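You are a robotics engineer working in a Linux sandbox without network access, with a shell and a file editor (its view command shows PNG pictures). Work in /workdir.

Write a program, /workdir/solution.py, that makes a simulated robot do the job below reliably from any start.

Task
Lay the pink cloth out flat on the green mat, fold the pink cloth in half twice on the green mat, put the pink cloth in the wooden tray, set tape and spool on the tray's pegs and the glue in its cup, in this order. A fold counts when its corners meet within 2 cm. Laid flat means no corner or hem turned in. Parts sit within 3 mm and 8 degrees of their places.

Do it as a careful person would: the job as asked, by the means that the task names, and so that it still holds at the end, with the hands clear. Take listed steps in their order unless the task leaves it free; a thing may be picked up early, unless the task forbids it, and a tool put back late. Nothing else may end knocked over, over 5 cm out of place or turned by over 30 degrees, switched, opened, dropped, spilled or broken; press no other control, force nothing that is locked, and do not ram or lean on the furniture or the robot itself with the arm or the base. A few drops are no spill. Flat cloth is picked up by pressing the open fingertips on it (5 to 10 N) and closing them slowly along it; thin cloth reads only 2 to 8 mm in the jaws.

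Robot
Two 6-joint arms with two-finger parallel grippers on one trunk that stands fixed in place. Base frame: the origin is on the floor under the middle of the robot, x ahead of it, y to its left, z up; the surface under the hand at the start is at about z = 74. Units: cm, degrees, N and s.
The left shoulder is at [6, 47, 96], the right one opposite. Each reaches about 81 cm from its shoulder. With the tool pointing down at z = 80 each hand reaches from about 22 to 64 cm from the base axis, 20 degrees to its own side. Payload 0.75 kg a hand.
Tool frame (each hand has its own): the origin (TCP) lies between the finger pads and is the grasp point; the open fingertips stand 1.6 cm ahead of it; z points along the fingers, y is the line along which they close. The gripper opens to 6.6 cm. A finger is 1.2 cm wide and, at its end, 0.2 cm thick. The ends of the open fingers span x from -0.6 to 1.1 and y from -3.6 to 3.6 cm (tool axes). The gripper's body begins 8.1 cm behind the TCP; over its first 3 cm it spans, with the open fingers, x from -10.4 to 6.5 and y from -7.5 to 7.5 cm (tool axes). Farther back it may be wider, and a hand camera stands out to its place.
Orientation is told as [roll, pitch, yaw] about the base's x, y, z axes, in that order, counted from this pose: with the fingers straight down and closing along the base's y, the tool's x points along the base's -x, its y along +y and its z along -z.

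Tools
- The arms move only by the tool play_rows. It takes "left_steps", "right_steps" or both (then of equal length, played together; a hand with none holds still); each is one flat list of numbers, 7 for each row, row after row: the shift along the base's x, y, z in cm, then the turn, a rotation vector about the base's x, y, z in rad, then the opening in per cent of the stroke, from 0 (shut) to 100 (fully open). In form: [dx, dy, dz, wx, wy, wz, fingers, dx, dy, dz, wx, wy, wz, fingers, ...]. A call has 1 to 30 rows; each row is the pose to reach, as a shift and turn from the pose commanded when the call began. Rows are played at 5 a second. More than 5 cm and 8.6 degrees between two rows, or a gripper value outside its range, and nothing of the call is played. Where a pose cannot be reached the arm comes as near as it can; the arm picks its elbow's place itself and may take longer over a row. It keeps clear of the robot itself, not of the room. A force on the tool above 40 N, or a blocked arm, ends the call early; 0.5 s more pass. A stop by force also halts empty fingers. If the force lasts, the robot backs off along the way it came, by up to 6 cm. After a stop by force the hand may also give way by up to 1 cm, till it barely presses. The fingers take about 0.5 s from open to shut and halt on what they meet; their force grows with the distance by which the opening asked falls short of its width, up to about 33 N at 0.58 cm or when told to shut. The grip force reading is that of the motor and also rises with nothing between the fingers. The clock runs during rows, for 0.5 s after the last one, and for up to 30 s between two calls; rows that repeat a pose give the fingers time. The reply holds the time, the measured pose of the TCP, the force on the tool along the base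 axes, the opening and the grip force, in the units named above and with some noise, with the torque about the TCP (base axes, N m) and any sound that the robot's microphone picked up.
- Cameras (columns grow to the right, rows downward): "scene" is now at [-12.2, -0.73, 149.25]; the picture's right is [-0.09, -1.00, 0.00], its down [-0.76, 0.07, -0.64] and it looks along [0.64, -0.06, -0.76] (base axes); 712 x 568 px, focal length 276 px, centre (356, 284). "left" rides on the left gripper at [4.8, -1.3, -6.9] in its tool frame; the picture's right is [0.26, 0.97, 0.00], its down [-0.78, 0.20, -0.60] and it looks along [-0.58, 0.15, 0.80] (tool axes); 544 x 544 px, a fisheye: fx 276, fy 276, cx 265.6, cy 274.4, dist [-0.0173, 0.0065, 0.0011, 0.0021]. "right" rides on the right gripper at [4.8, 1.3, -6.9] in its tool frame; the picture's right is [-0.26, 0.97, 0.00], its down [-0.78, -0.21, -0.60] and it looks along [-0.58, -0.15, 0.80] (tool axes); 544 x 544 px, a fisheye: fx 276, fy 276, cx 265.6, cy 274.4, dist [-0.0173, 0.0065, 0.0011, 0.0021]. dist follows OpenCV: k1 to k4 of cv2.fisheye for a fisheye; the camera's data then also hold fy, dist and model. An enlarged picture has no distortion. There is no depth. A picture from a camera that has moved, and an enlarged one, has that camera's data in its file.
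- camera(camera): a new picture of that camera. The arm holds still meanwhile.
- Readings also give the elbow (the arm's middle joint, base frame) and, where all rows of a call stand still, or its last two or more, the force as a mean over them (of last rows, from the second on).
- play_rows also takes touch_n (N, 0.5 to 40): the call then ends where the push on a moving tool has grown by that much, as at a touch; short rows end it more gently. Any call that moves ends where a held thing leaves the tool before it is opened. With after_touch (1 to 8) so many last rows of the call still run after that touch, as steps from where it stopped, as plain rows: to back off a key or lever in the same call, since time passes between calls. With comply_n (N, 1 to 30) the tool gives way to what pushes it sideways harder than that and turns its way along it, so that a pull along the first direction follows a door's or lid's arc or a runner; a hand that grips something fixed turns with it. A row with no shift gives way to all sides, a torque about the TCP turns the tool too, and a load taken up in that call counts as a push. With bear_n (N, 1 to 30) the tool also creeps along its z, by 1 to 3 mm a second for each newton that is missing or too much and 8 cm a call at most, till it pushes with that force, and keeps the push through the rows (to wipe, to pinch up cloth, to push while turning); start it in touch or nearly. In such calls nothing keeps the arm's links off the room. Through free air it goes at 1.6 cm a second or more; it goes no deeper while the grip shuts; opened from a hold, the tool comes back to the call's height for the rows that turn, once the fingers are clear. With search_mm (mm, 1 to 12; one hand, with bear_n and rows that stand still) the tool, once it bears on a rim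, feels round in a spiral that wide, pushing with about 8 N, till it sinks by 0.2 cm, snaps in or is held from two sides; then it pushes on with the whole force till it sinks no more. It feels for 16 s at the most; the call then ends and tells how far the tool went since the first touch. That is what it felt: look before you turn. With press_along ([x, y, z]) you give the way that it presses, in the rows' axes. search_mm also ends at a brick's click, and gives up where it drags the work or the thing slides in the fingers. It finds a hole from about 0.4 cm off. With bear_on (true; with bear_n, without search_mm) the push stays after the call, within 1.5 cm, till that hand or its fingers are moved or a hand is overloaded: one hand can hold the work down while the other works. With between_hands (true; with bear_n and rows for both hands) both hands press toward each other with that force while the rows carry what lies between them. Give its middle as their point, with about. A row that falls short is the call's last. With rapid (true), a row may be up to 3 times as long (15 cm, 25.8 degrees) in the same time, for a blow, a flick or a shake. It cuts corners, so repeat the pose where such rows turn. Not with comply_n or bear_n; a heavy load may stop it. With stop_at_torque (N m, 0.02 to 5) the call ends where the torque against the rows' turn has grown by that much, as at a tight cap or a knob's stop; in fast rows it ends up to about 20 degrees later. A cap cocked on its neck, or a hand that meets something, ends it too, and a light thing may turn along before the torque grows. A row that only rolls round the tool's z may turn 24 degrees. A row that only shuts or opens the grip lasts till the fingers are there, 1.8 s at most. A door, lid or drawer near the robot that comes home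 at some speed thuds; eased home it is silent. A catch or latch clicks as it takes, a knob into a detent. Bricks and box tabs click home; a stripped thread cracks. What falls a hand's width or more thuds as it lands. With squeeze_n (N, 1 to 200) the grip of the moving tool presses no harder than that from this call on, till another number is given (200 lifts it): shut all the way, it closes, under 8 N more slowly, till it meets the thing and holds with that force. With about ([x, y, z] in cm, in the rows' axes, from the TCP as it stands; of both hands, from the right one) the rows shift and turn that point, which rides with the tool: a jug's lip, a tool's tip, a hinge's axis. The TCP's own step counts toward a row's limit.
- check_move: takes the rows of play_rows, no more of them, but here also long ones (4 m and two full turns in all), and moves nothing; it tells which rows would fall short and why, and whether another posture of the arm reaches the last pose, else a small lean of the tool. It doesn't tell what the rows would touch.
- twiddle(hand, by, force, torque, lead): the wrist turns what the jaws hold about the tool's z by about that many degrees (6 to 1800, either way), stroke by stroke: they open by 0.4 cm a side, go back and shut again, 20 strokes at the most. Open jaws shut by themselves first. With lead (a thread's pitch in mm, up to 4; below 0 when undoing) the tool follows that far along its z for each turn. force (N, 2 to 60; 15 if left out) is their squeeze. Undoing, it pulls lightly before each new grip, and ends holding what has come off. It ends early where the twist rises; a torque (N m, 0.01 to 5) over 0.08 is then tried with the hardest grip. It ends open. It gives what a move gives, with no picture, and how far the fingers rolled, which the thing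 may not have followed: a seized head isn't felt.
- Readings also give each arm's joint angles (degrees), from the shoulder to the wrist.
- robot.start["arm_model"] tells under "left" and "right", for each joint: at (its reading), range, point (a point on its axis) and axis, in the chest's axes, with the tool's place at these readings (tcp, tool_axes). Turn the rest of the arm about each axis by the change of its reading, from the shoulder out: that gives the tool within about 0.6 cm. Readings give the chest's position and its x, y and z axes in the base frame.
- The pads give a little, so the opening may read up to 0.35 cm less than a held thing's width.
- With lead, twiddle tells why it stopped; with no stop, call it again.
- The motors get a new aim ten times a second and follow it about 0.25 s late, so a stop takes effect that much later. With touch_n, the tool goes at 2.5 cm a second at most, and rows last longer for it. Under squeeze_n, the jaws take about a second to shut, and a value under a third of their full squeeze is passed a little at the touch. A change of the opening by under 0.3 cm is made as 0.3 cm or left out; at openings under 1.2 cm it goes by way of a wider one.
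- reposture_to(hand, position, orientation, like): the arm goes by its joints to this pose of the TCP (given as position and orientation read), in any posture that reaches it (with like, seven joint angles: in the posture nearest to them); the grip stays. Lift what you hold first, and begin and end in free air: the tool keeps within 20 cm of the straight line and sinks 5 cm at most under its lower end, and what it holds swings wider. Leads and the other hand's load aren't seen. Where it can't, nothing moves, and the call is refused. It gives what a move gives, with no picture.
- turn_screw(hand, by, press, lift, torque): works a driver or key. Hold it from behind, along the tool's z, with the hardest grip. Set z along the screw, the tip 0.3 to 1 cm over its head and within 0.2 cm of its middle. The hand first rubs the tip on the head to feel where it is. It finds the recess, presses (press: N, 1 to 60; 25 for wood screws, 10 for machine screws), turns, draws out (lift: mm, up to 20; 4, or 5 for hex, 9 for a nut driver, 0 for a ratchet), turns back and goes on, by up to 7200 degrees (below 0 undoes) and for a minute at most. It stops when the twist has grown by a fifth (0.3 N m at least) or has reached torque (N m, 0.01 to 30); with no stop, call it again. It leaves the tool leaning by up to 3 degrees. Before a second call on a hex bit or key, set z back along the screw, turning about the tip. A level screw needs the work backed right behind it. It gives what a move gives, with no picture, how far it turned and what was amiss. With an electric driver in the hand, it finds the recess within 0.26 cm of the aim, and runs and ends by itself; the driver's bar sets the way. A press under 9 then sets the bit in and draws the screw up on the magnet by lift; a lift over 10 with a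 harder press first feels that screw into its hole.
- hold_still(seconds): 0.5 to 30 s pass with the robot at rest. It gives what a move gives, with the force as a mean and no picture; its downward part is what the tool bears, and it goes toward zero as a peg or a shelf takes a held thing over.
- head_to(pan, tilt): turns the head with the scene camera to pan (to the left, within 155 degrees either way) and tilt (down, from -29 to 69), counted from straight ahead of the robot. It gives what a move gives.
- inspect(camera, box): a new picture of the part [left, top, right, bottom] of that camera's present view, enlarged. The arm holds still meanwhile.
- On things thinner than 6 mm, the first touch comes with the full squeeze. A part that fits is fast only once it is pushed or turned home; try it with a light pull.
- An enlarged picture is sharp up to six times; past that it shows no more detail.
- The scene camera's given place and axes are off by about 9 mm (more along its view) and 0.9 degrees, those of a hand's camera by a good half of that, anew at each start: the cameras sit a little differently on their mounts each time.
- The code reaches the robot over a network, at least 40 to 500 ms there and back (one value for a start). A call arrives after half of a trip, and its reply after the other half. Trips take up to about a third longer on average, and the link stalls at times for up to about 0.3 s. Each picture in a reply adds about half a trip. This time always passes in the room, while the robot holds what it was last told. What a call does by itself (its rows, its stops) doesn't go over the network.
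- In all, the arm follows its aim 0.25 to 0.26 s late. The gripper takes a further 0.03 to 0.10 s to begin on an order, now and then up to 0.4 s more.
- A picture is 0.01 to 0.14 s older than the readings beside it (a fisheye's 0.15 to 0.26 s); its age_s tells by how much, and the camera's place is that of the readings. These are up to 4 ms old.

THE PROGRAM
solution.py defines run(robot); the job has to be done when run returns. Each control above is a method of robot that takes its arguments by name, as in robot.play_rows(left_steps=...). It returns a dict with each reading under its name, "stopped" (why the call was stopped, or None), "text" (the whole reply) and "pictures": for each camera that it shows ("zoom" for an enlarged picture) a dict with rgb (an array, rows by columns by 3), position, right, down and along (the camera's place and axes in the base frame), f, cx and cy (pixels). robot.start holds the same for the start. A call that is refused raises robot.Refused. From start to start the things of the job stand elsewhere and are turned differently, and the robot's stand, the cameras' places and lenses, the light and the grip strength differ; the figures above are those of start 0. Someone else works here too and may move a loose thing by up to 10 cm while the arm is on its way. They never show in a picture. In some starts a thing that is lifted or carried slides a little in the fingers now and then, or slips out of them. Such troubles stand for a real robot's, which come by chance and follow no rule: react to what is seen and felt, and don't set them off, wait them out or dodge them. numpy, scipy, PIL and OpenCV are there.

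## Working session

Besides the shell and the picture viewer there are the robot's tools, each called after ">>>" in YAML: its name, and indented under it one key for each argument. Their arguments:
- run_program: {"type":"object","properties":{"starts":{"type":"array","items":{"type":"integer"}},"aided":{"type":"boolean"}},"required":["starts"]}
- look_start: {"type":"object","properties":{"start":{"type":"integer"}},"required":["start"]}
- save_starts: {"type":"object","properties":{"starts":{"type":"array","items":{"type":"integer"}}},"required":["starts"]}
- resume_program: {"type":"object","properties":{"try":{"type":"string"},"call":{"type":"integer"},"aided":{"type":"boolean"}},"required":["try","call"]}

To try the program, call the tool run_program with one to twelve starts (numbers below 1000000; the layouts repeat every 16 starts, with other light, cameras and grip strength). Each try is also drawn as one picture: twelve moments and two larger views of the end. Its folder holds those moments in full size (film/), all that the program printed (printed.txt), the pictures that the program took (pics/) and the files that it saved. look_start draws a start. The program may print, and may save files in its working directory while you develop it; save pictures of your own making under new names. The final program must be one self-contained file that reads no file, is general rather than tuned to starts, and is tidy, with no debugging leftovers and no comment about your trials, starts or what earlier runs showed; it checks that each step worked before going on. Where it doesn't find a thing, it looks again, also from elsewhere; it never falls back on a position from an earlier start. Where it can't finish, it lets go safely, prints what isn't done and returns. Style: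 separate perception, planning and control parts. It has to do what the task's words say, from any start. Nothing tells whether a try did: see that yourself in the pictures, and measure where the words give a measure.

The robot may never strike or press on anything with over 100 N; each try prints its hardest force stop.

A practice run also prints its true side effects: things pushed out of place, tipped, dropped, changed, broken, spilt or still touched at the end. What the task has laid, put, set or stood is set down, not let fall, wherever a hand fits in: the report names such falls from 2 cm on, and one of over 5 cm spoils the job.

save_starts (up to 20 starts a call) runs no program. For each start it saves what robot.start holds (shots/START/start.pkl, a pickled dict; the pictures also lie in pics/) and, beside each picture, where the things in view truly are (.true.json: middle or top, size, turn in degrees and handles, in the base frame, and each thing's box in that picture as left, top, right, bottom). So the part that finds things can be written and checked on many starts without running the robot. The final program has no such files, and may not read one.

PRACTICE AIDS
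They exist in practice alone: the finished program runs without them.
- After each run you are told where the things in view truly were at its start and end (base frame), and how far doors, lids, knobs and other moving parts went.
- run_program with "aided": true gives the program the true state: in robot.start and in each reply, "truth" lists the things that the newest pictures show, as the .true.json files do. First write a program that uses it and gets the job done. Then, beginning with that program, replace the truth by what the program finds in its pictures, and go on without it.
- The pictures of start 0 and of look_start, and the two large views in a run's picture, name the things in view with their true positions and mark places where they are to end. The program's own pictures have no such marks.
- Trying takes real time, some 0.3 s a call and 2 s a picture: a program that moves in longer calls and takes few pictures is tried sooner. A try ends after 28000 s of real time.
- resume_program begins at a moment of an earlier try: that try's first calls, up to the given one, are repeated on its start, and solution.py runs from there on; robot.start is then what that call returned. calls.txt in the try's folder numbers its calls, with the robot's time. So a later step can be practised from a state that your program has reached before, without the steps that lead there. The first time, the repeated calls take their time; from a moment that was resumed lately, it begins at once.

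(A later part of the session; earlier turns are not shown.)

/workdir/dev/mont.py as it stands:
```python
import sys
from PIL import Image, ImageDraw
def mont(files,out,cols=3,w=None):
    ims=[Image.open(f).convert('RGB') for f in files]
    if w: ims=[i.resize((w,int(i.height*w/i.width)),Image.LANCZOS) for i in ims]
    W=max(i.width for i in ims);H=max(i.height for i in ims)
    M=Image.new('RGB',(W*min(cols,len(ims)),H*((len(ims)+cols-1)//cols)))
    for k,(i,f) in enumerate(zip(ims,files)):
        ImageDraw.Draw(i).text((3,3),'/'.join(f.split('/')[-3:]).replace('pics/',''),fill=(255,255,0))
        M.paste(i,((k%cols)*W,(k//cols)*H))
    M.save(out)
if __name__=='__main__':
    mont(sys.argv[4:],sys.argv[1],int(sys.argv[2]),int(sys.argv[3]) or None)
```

View /tmp/m.png

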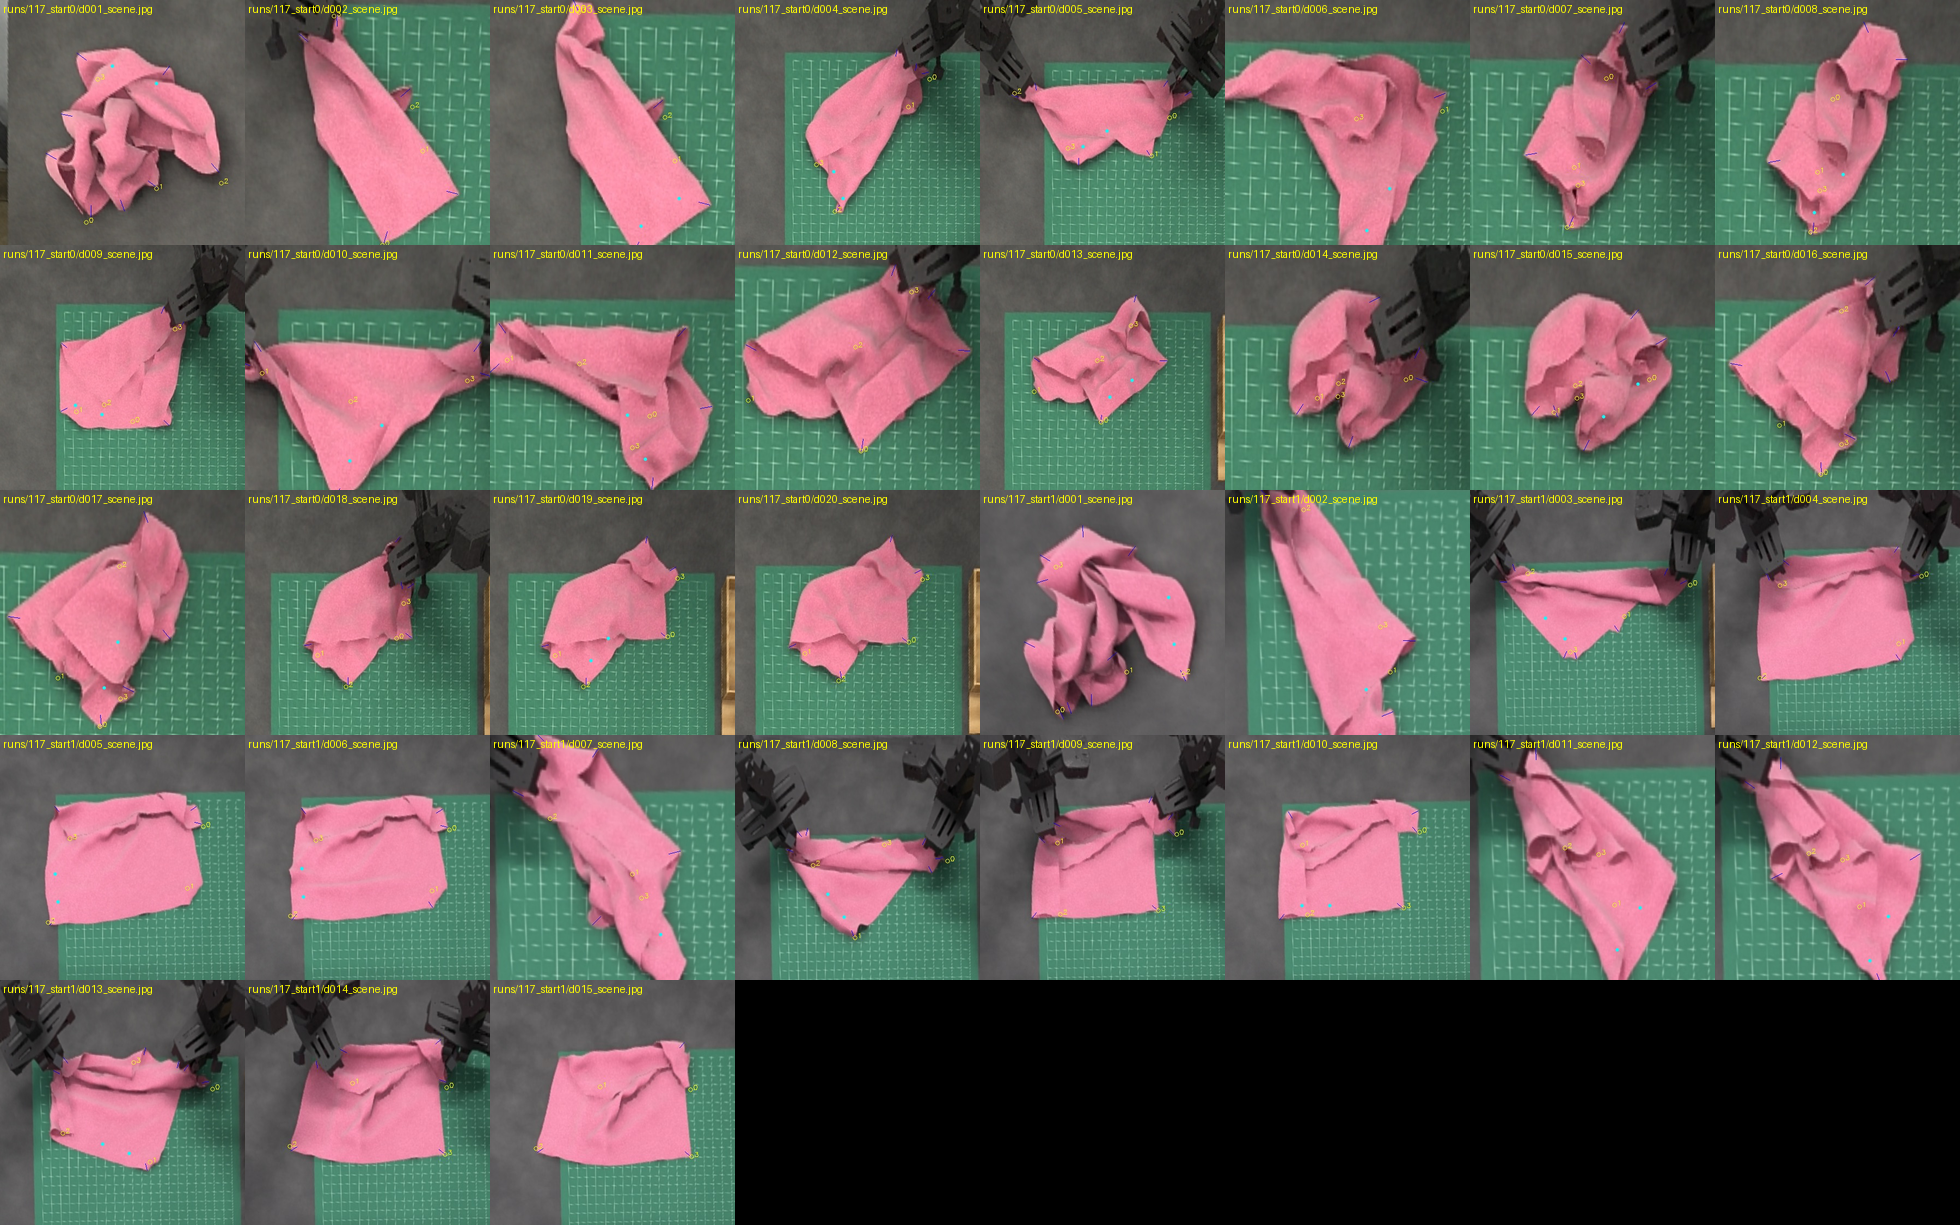

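```bash
cd /workdir; python3 dev/mont.py /tmp/m.png 9 220 runs/117_start2/d*.jpg runs/117_start3/d*.jpg runs/117_start4/d*.jpg;  grep -hE "hems|stretched|take|STOP" runs/117_start1/log.txt runs/117_start2/log.txt runs/117_start4/log.txt | cut -c1-220
```

```text
[26 40s]   take [('left', 'P', array([46.68, 27.31]), 277, 0, 1.0)] -> True [0.21, 6.59]
[39 76s]   take [('right', 'B+45/16', array([37.08,  2.07]), 107, 0, 1.6)] -> True [0.22, 0.13]
[40 81s]    stretched 34.3 -> 35.0
[48 107s]   take [('left', 'P', array([51.67,  5.64]), -47, 12, -6.3)] -> True [0.2, 0.13]
[50 115s]    stretched 28.4 -> 28.0
[53 122s]    hems [(-172, 9.7), (7, 13.1), (12, 13.4), (79, 16.4)]
[56 128s]    hems [(88, 13.0), (0, 13.2)]
[61 145s]   take [('left', 'P', array([45.39, 18.7 ]), -85, 0, -1.6)] -> False [0.0, 6.22]
[69 163s]   take [('left', 'P', array([47.16, 18.68]), -87, 0, -1.1)] -> True [0.22, 6.22]
[82 199s]   take [('right', 'B+45/6', array([44.57, -3.09]), 96, 2, 1.2)] -> True [0.22, 0.15]
[84 207s]    stretched 29.6 -> 29.4
[92 233s]   take [('left', 'P', array([50.63,  4.23]), -54, 12, -7.2)] -> True [0.2, 0.15]
[94 240s]    stretched 25.0 -> 24.6
[97 247s]    hems [(-176, 8.9), (20, 17.0), (4, 17.5)]
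[100 253s]    hems [(-175, 9.1), (1, 13.5)]
[105 272s]   take [('left', 'P', array([43.53, 11.46]), 0, 0, -0.7)] -> True [0.2, 6.2]
[112 300s]   take [('right', 'P', array([45.32, -0.84]), 61, 6, 0.8)] -> False [0.18, 0.0]
[125 334s]   take [('right', 'B+45/-22', array([45.03, -1.83]), 67, 4, 1.1)] -> True [0.18, 0.18]
[127 342s]    stretched 27.9 -> 27.3
[130 350s]    hems [(-3, 17.2), (2, 18.1), (-2, 21.2), (4, 21.8)]
[135 367s]   take [('left', 'P', array([46.39,  0.36]), -18, 14, -11.0)] -> True [0.2, 0.18]
[137 374s]    stretched 23.3 -> 22.7
[140 381s]    hems [(179, 6.4), (-88, 13.1), (64, 20.6)]
[143 387s]    hems [(179, 6.6), (-87, 14.5)]
[26 48s]   take [('left', 'P', array([47.55, 20.81]), 256, 0, 0.9)] -> True [0.2, 6.57]
[39 85s]   take [('right', 'B+45/15', array([42.76, -1.41]), 106, 0, 4.7)] -> True [0.2, 0.27]
[41 93s]    stretched 30.3 -> 30.5
[49 115s]   take [('left', 'P', array([54.62,  2.42]), -36, 22, -4.5)] -> True [0.17, 0.27]
[51 122s]    stretched 21.7 -> 21.6
[59 143s]   take [('right', 'P', array([52.68, -3.4 ]), 77, 16, -8.4)] -> True [0.17, 0.22]
[61 151s]    stretched 19.5 -> 19.1
[71 184s]   take [('right', 'P', array([53.6 , -0.24]), 14, 26, 0.4)] -> True [6.24, 0.22]
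[88 231s]   take [('left', 'B-36/61', array([53.42,  4.22]), -29, 16, 2.4)] -> True [0.22, 6.22]
[102 278s]   take [('right', 'B+45/-73', array([47.18, -8.45]), 17, 0, 2.8)] -> True [0.22, 0.17]
[106 297s]    stretched 31.4 -> 30.4
[109 304s]    hems [(-133, 9.4), (4, 12.4)]
[114 324s]   take [('left', 'P', array([45.38,  6.51]), -48, 0, -11.7)] -> True [0.2, 0.17]
[116 332s]    stretched 29.9 -> 29.7
[119 339s]    hems [(164, 1.9), (-98, 7.8), (10, 10.8), (5, 12.2)]
[122 345s]    hems [(164, 1.8), (1, 5.5), (-101, 6.8)]
[133 377s]   take [('left', 'B-45/-14', array([49.47, 20.34]), -104, 0, 0.6), ('right', 'B+45/-11', array([40.79, -8.09]), 79, 0, 0.2)] -> True [0.17, 0.15]
[134 382s]    stretched 28.9 -> 29.9
[151 431s]    STOP stopped in row 6 (right hand): the force on the tool passed its limit at 40 N (the readings are from after the stop); the commanded pose is now the measured one
[154 436s]   take [('left', 'B-45/-2', array([35.69,  7.33]), -92, 0, 0.3), ('right', 'B+45/0', array([ 35.23, -20.33]), 89, 0, 0.3)] -> False [0.0, 0.18]
[166 464s]    STOP stopped in row 6 (left hand): the force on the tool passed its limit at 40 N (the readings are from after the stop); the commanded pose is now the measured one
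[169 468s]   take [('left', 'B-45/0', array([36.56,  6.96]), -91, 0, 0.3), ('right', 'B+45/-2', array([ 35.25, -20.22]), 88, 0, 0.3)] -> True [0.14, 0.18]
[199 537s]   take [('left', 'B-45/-3', array([35.39,  2.9 ]), -94, 0, 0.7)] -> True [0.2, 0.0]
[199 537s] STAGE take_crease_end [0.2, 0.0]
[26 39s]   take [('left', 'P', array([41.13, 26.5 ]), 266, 0, 0.6)] -> True [0.25, 6.59]
[39 78s]   take [('right', 'B+36/-23', array([40.03,  2.28]), 66, 6, 2.1)] -> True [0.25, 0.25]
[41 86s]    stretched 30.6 -> 30.3
[49 112s]   take [('left', 'P', array([51.81,  4.65]), -48, 12, -9.1)] -> True [0.18, 0.25]
[51 120s]    stretched 24.3 -> 24.3
[54 126s]    hems [(-158, 8.4), (-6, 18.0), (15, 21.8)]
[57 132s]    hems [(7, 6.9), (-157, 8.2), (102, 10.6)]
[68 158s]   take [('left', 'B-45/16', array([44.44, 11.82]), -73, 0, 0.2), ('right', 'B+45/22', array([ 55.56, -13.82]), 97, 16, 1.5)] -> False [0.18, 0.0]
[72 165s]    hems [(5, 5.9), (104, 10.9)]
[83 189s]   take [('left', 'B-45/7', array([58.72, 12.61]), -82, 22, 1.2), ('right', 'B+45/-18', array([ 60.4 , -11.74]), 87, 44, 7.5)] -> True [0.22, 0.18]
[85 197s]    stretched 25.5 -> 25.9
[93 216s]    hems [(-169, 7.4), (-4, 7.5), (93, 10.7)]
[104 241s]   take [('left', 'B-45/7', array([45.62, 11.79]), -82, 0, 0.3), ('right', 'B+36/10', array([ 51.39, -16.71]), 101, 0, 0.6)] -> False [0.0, 0.18]
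[108 247s]    hems [(-1, 7.9), (-163, 8.7), (100, 13.8)]
[119 271s]   take [('left', 'B-45/15', array([43.63, 10.84]), -75, 0, 0.4), ('right', 'B+45/-2', array([ 52.77, -16.23]), 88, 0, 1.1)] -> True [0.18, 0.14]
[121 279s]    stretched 26.0 -> 26.3
[129 300s]    hems [(-174, 1.7), (92, 2.7), (-82, 3.0), (9, 7.7)]
[140 325s]   take [('left', 'B-45/4', array([33.85,  9.85]), -86, 0, 0.2), ('right', 'B+36/7', array([ 37.13, -19.78]), 98, 0, 0.4)] -> False [0.0, 0.22]
[149 345s]   take [('left', 'P', array([33.69,  8.22]), -75, 0, -2.0)] -> True [0.22, 1.19]
[163 386s]   take [('right', 'B+45/-69', array([46.6, -3.4]), 21, 6, 3.7)] -> True [0.22, 0.22]
[167 394s]    stretched 28.2 -> 28.5
```

View /tmp/m.png

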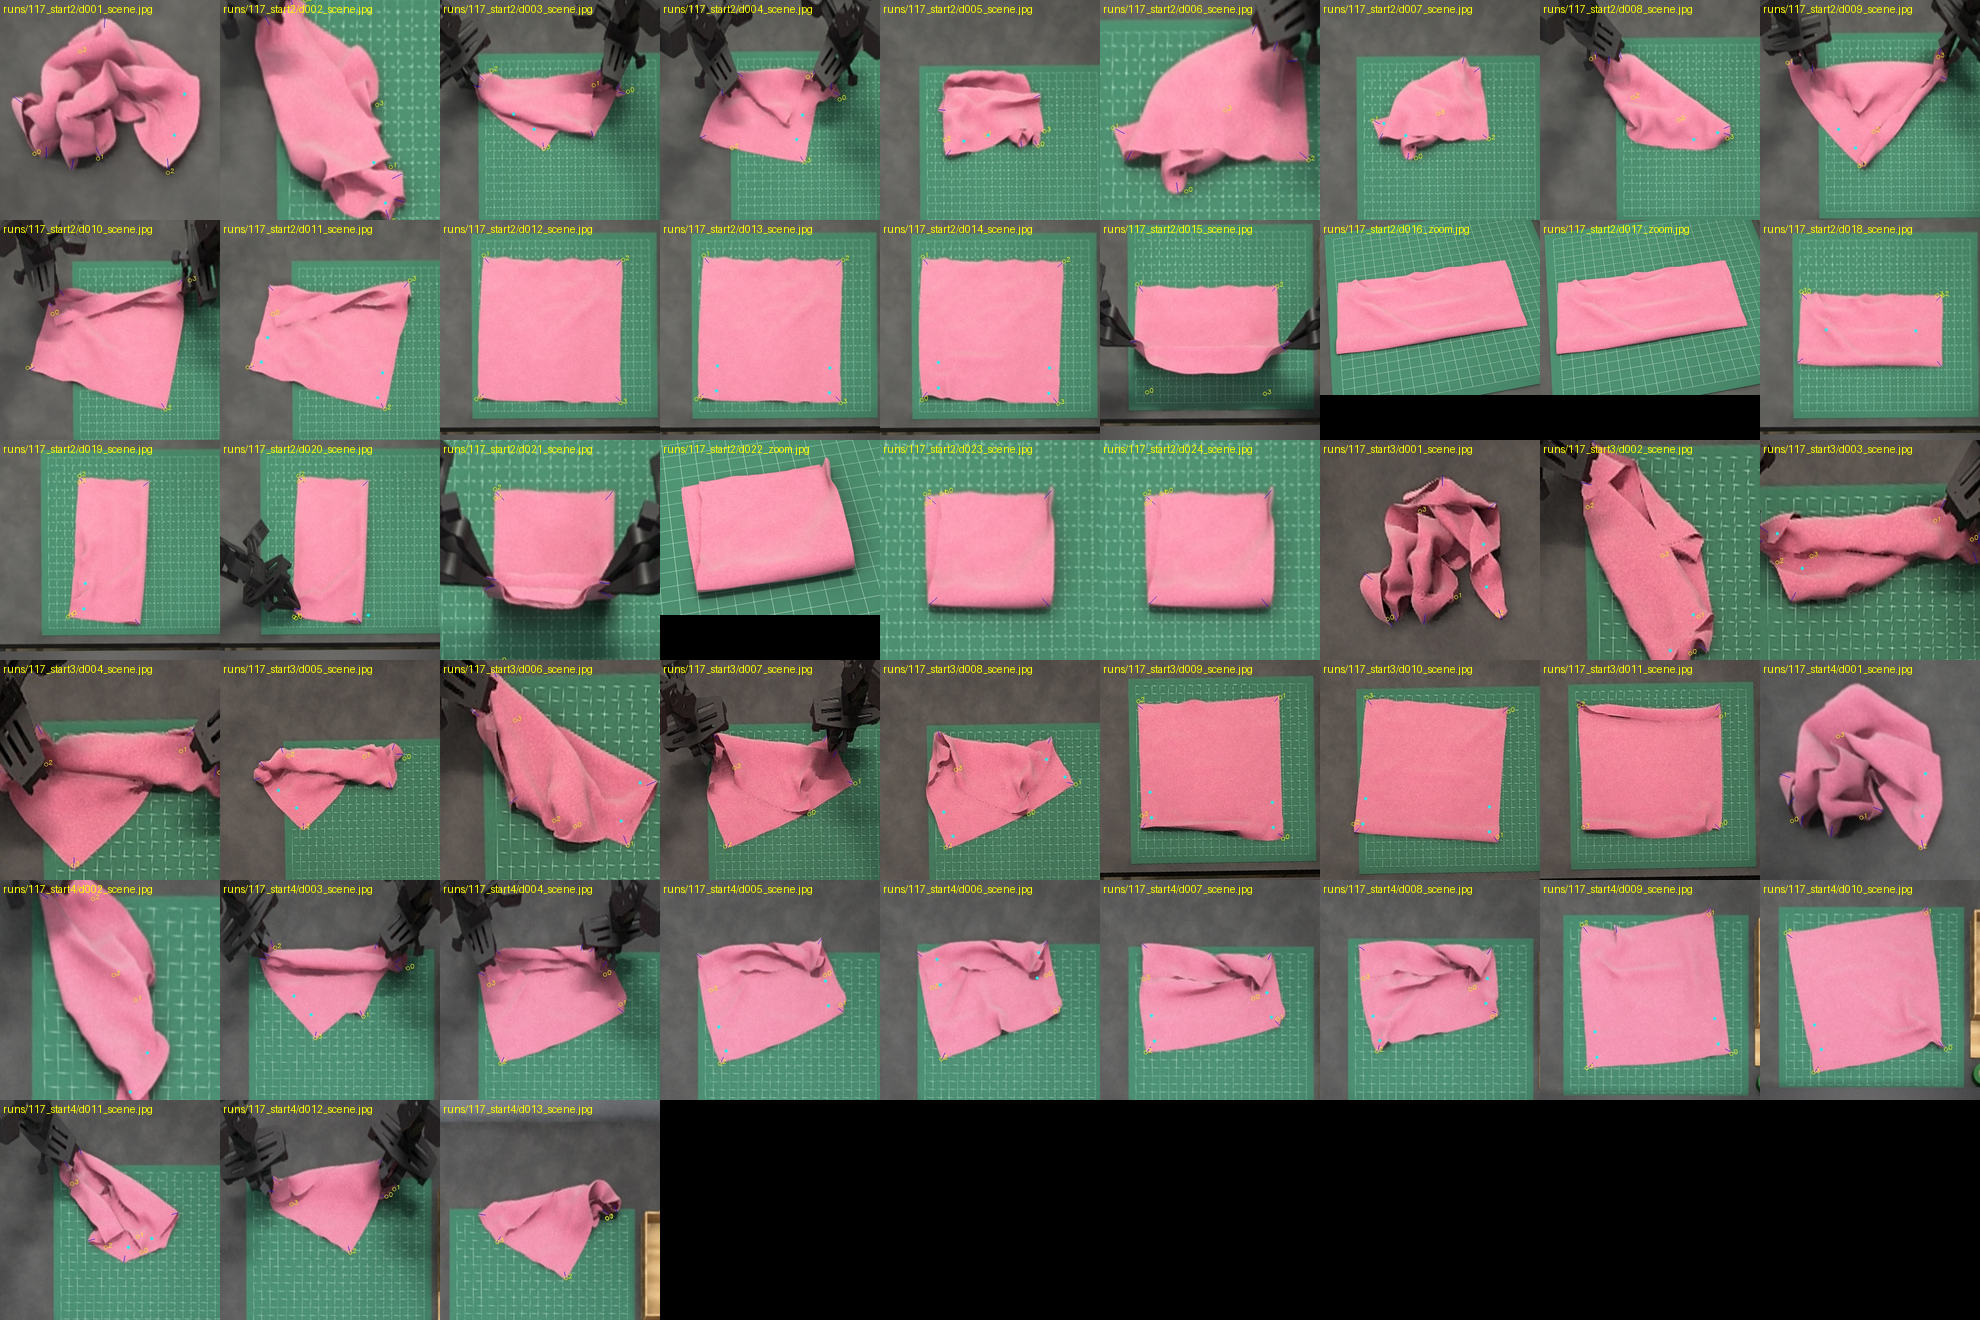

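```bash
cd /workdir; sed -n '140,172p' runs/117_start2/calls.txt | tr '\n' ';'; echo; grep -E "^\[(19[0-9]|2[01][0-9]) " runs/117_start2/log.txt | cut -c1-330; grep -E "take|STOP|stretched|flat\?" runs/117_start3/log.txt | cut -c1-330; sed -n '124,136p' runs/117_start3/calls.txt | tr '\n' ';'; python3 dev/mont.py /tmp/m.png 7 280 runs/117_start5/d*.jpg
```

```text
140 398.7 s play_rows;141 405.4 s play_rows;142 405.6 s inspect;143 406.2 s inspect;144 410.6 s play_rows;145 410.8 s inspect;146 412.2 s play_rows;147 422.1 s play_rows;148 423.6 s play_rows;149 428.5 s play_rows;150 429.6 s play_rows;151 431.3 s play_rows;152 433.6 s play_rows;153 434.7 s play_rows;154 435.7 s play_rows;155 436.8 s play_rows;156 439.1 s play_rows;157 442.2 s play_rows;158 442.4 s inspect;159 446.9 s play_rows;160 447.1 s inspect;161 448.5 s play_rows;162 453.8 s play_rows;163 455.3 s play_rows;164 460.4 s play_rows;165 461.6 s play_rows;166 463.6 s play_rows;167 466.1 s play_rows;168 467.4 s play_rows;169 468.5 s play_rows;170 472.0 s play_rows;171 472.1 s inspect;172 477.3 s play_rows;
[199 537s]   take [('left', 'B-45/-3', array([35.39,  2.9 ]), -94, 0, 0.7)] -> True [0.2, 0.0]
[199 537s] STAGE take_crease_end [0.2, 0.0]
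[200 537s]   look d020_scene.jpg cover 0.49 [[29.9, 4.1, 76.1], [30.3, 4.6, 76.5], [64.9, 3.5, 74.3], [63.5, 3.4, 74.4]] 0.50
[204 548s] STAGE turn_over [0.2, 0.39]
[206 552s]   look d021_scene.jpg cover 0.23 [[29.4, 2.5, 90.8], [29.1, 2.7, 91.5], [54.5, 3.2, 74.3], [53.1, 3.1, 74.4]] 0.38
[214 569s]   look d023_scene.jpg cover 0.25 [[54.7, 0.2, 74.4], [54.5, 1.0, 74.7], [54.4, 3.3, 74.3], [53.0, 3.2, 74.4]] 0.26
[214 569s]   folded? 2 flaw 1.09 cover 0.246 sides [16.55 18.59 16.51 18.5 ] diag [25.29 24.39] dents [0.11 0.07 0.49 0.17] cham [0.64 0.49 1.07 0.11] ext 13.3 mid [46.02 -5.37] TRUE gap 3.4 far-near L [-0.2  0.8  0.3] R [ 1.4  0.1 -0.1] L-R [ 0.9 -2.6  0.2]
[214 569s] starting over with the cloth: the cloth does not lie true after 2 folds
[216 571s]   look d024_scene.jpg cover 0.25 [[54.7, 0.2, 74.4], [54.5, 1.0, 74.7], [54.4, 3.3, 74.3], [53.0, 3.2, 74.4]] 0.26
[216 571s] Traceback (most recent call last):
[216 571s] real time 1270
[26 50s]   take [('left', 'P', array([53.16, 24.44]), 274, 0, 1.8)] -> True [0.22, 6.56]
[39 92s]   take [('right', 'B+45/-17', array([43.26, -0.33]), 57, 4, 4.1)] -> True [0.22, 0.32]
[41 100s]    stretched 29.1 -> 29.2
[49 128s]   take [('left', 'P', array([60.85,  8.62]), -54, 32, 4.4)] -> True [0.28, 0.28]
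[51 135s]    stretched 25.9 -> 25.7
[63 169s]   take [('left', 'P', array([55.99, 12.8 ]), -44, 12, -0.3)] -> True [0.18, 6.22]
[76 205s]   take [('right', 'B+45/-26', array([51.92, -7.74]), 63, 6, 1.6)] -> True [0.18, 0.16]
[78 214s]    stretched 26.7 -> 26.0
[95 255s]   take [('left', 'B-45/20', array([45.98,  8.57]), -69, 0, 0.3), ('right', 'B+45/2', array([ 59.71, -17.74]), -43, 36, 4.3)] -> True [0.16, 0.14]
[96 260s]    stretched 29.1 -> 30.1
[104 284s]   flat? False flaw 4.52 cover 0.906 sides [29.13 34.93 35.82 34.57] diag [49.07 45.76] dents [0.13 1.2  0.11 0.36] cham [ 0.03 -0.18  1.33  0.03] ext 20.4 mid [48.46 -6.34] TRUE open 0.91 sides [28.1 35.1 34.6 34.8] z [0.  0.  0.  0.5] err [[-1.0, 0.0], [-2.0, -0.1], [-1.1, 0.0], [0.1, 0.3]]
[115 315s]   take [('left', 'B-45/3', array([39.21,  8.33]), -87, 0, 0.4), ('right', 'B+45/2', array([ 36.76, -21.61]), 93, 0, 0.9)] -> True [0.16, 0.16]
[116 320s]    stretched 28.9 -> 29.9
[124 343s]   flat? False flaw 2.04 cover 0.936 sides [33.2  35.6  32.35 34.49] diag [47.79 48.17] dents [0.46 0.12 0.14 0.24] cham [ 0.55  0.28  0.02 -0.19] ext 24.1 mid [50.11 -4.42] TRUE open 0.93 sides [31.2 35.5 30.8 35. ] z [0.1 0.  0.  1.1] err [[-0.1, 0.1], [-2.1, 0.2], [-1.4, 0.1], [0.2, 0.6]]
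[133 367s]    STOP stopped in row 6 (left hand): the force on the tool passed its limit at 40 N (the readings are from after the stop); the commanded pose is now the measured one
[135 374s]   take [('left', 'B-45/-6', array([40.19, 11.92]), -97, 0, 0.9), ('right', 'B+45/0', array([ 38.2, -18.8]), 90, 0, 0.8)] -> True [0.16, 0.2]
[136 379s]    stretched 30.5 -> 30.5
[144 402s]   flat? False flaw 3.28 cover 0.876 sides [30.74 34.14 30.76 35.28] diag [48.05 44.62] dents [0.23 0.73 0.07 0.47] cham [ 0.27 -0.06  1.63 -0.02] ext 20.5 mid [49.4  -6.47] TRUE open 0.87 sides [29.9 33.8 26.5 35.1] z [1.7 0.  0.  0.7] err [[0.5, 0.4], [-0.4, -0.1], [-2.6, -0.4], [1.7, 0.2]]
124 343.4 s inspect;125 348.4 s play_rows;126 348.7 s inspect;127 350.2 s play_rows;128 355.2 s play_rows;129 356.8 s play_rows;130 361.7 s play_rows;131 362.9 s play_rows;132 365.1 s play_rows;133 366.8 s play_rows;134 368.4 s play_rows;135 374.1 s play_rows;136 379.1 s play_rows;
```

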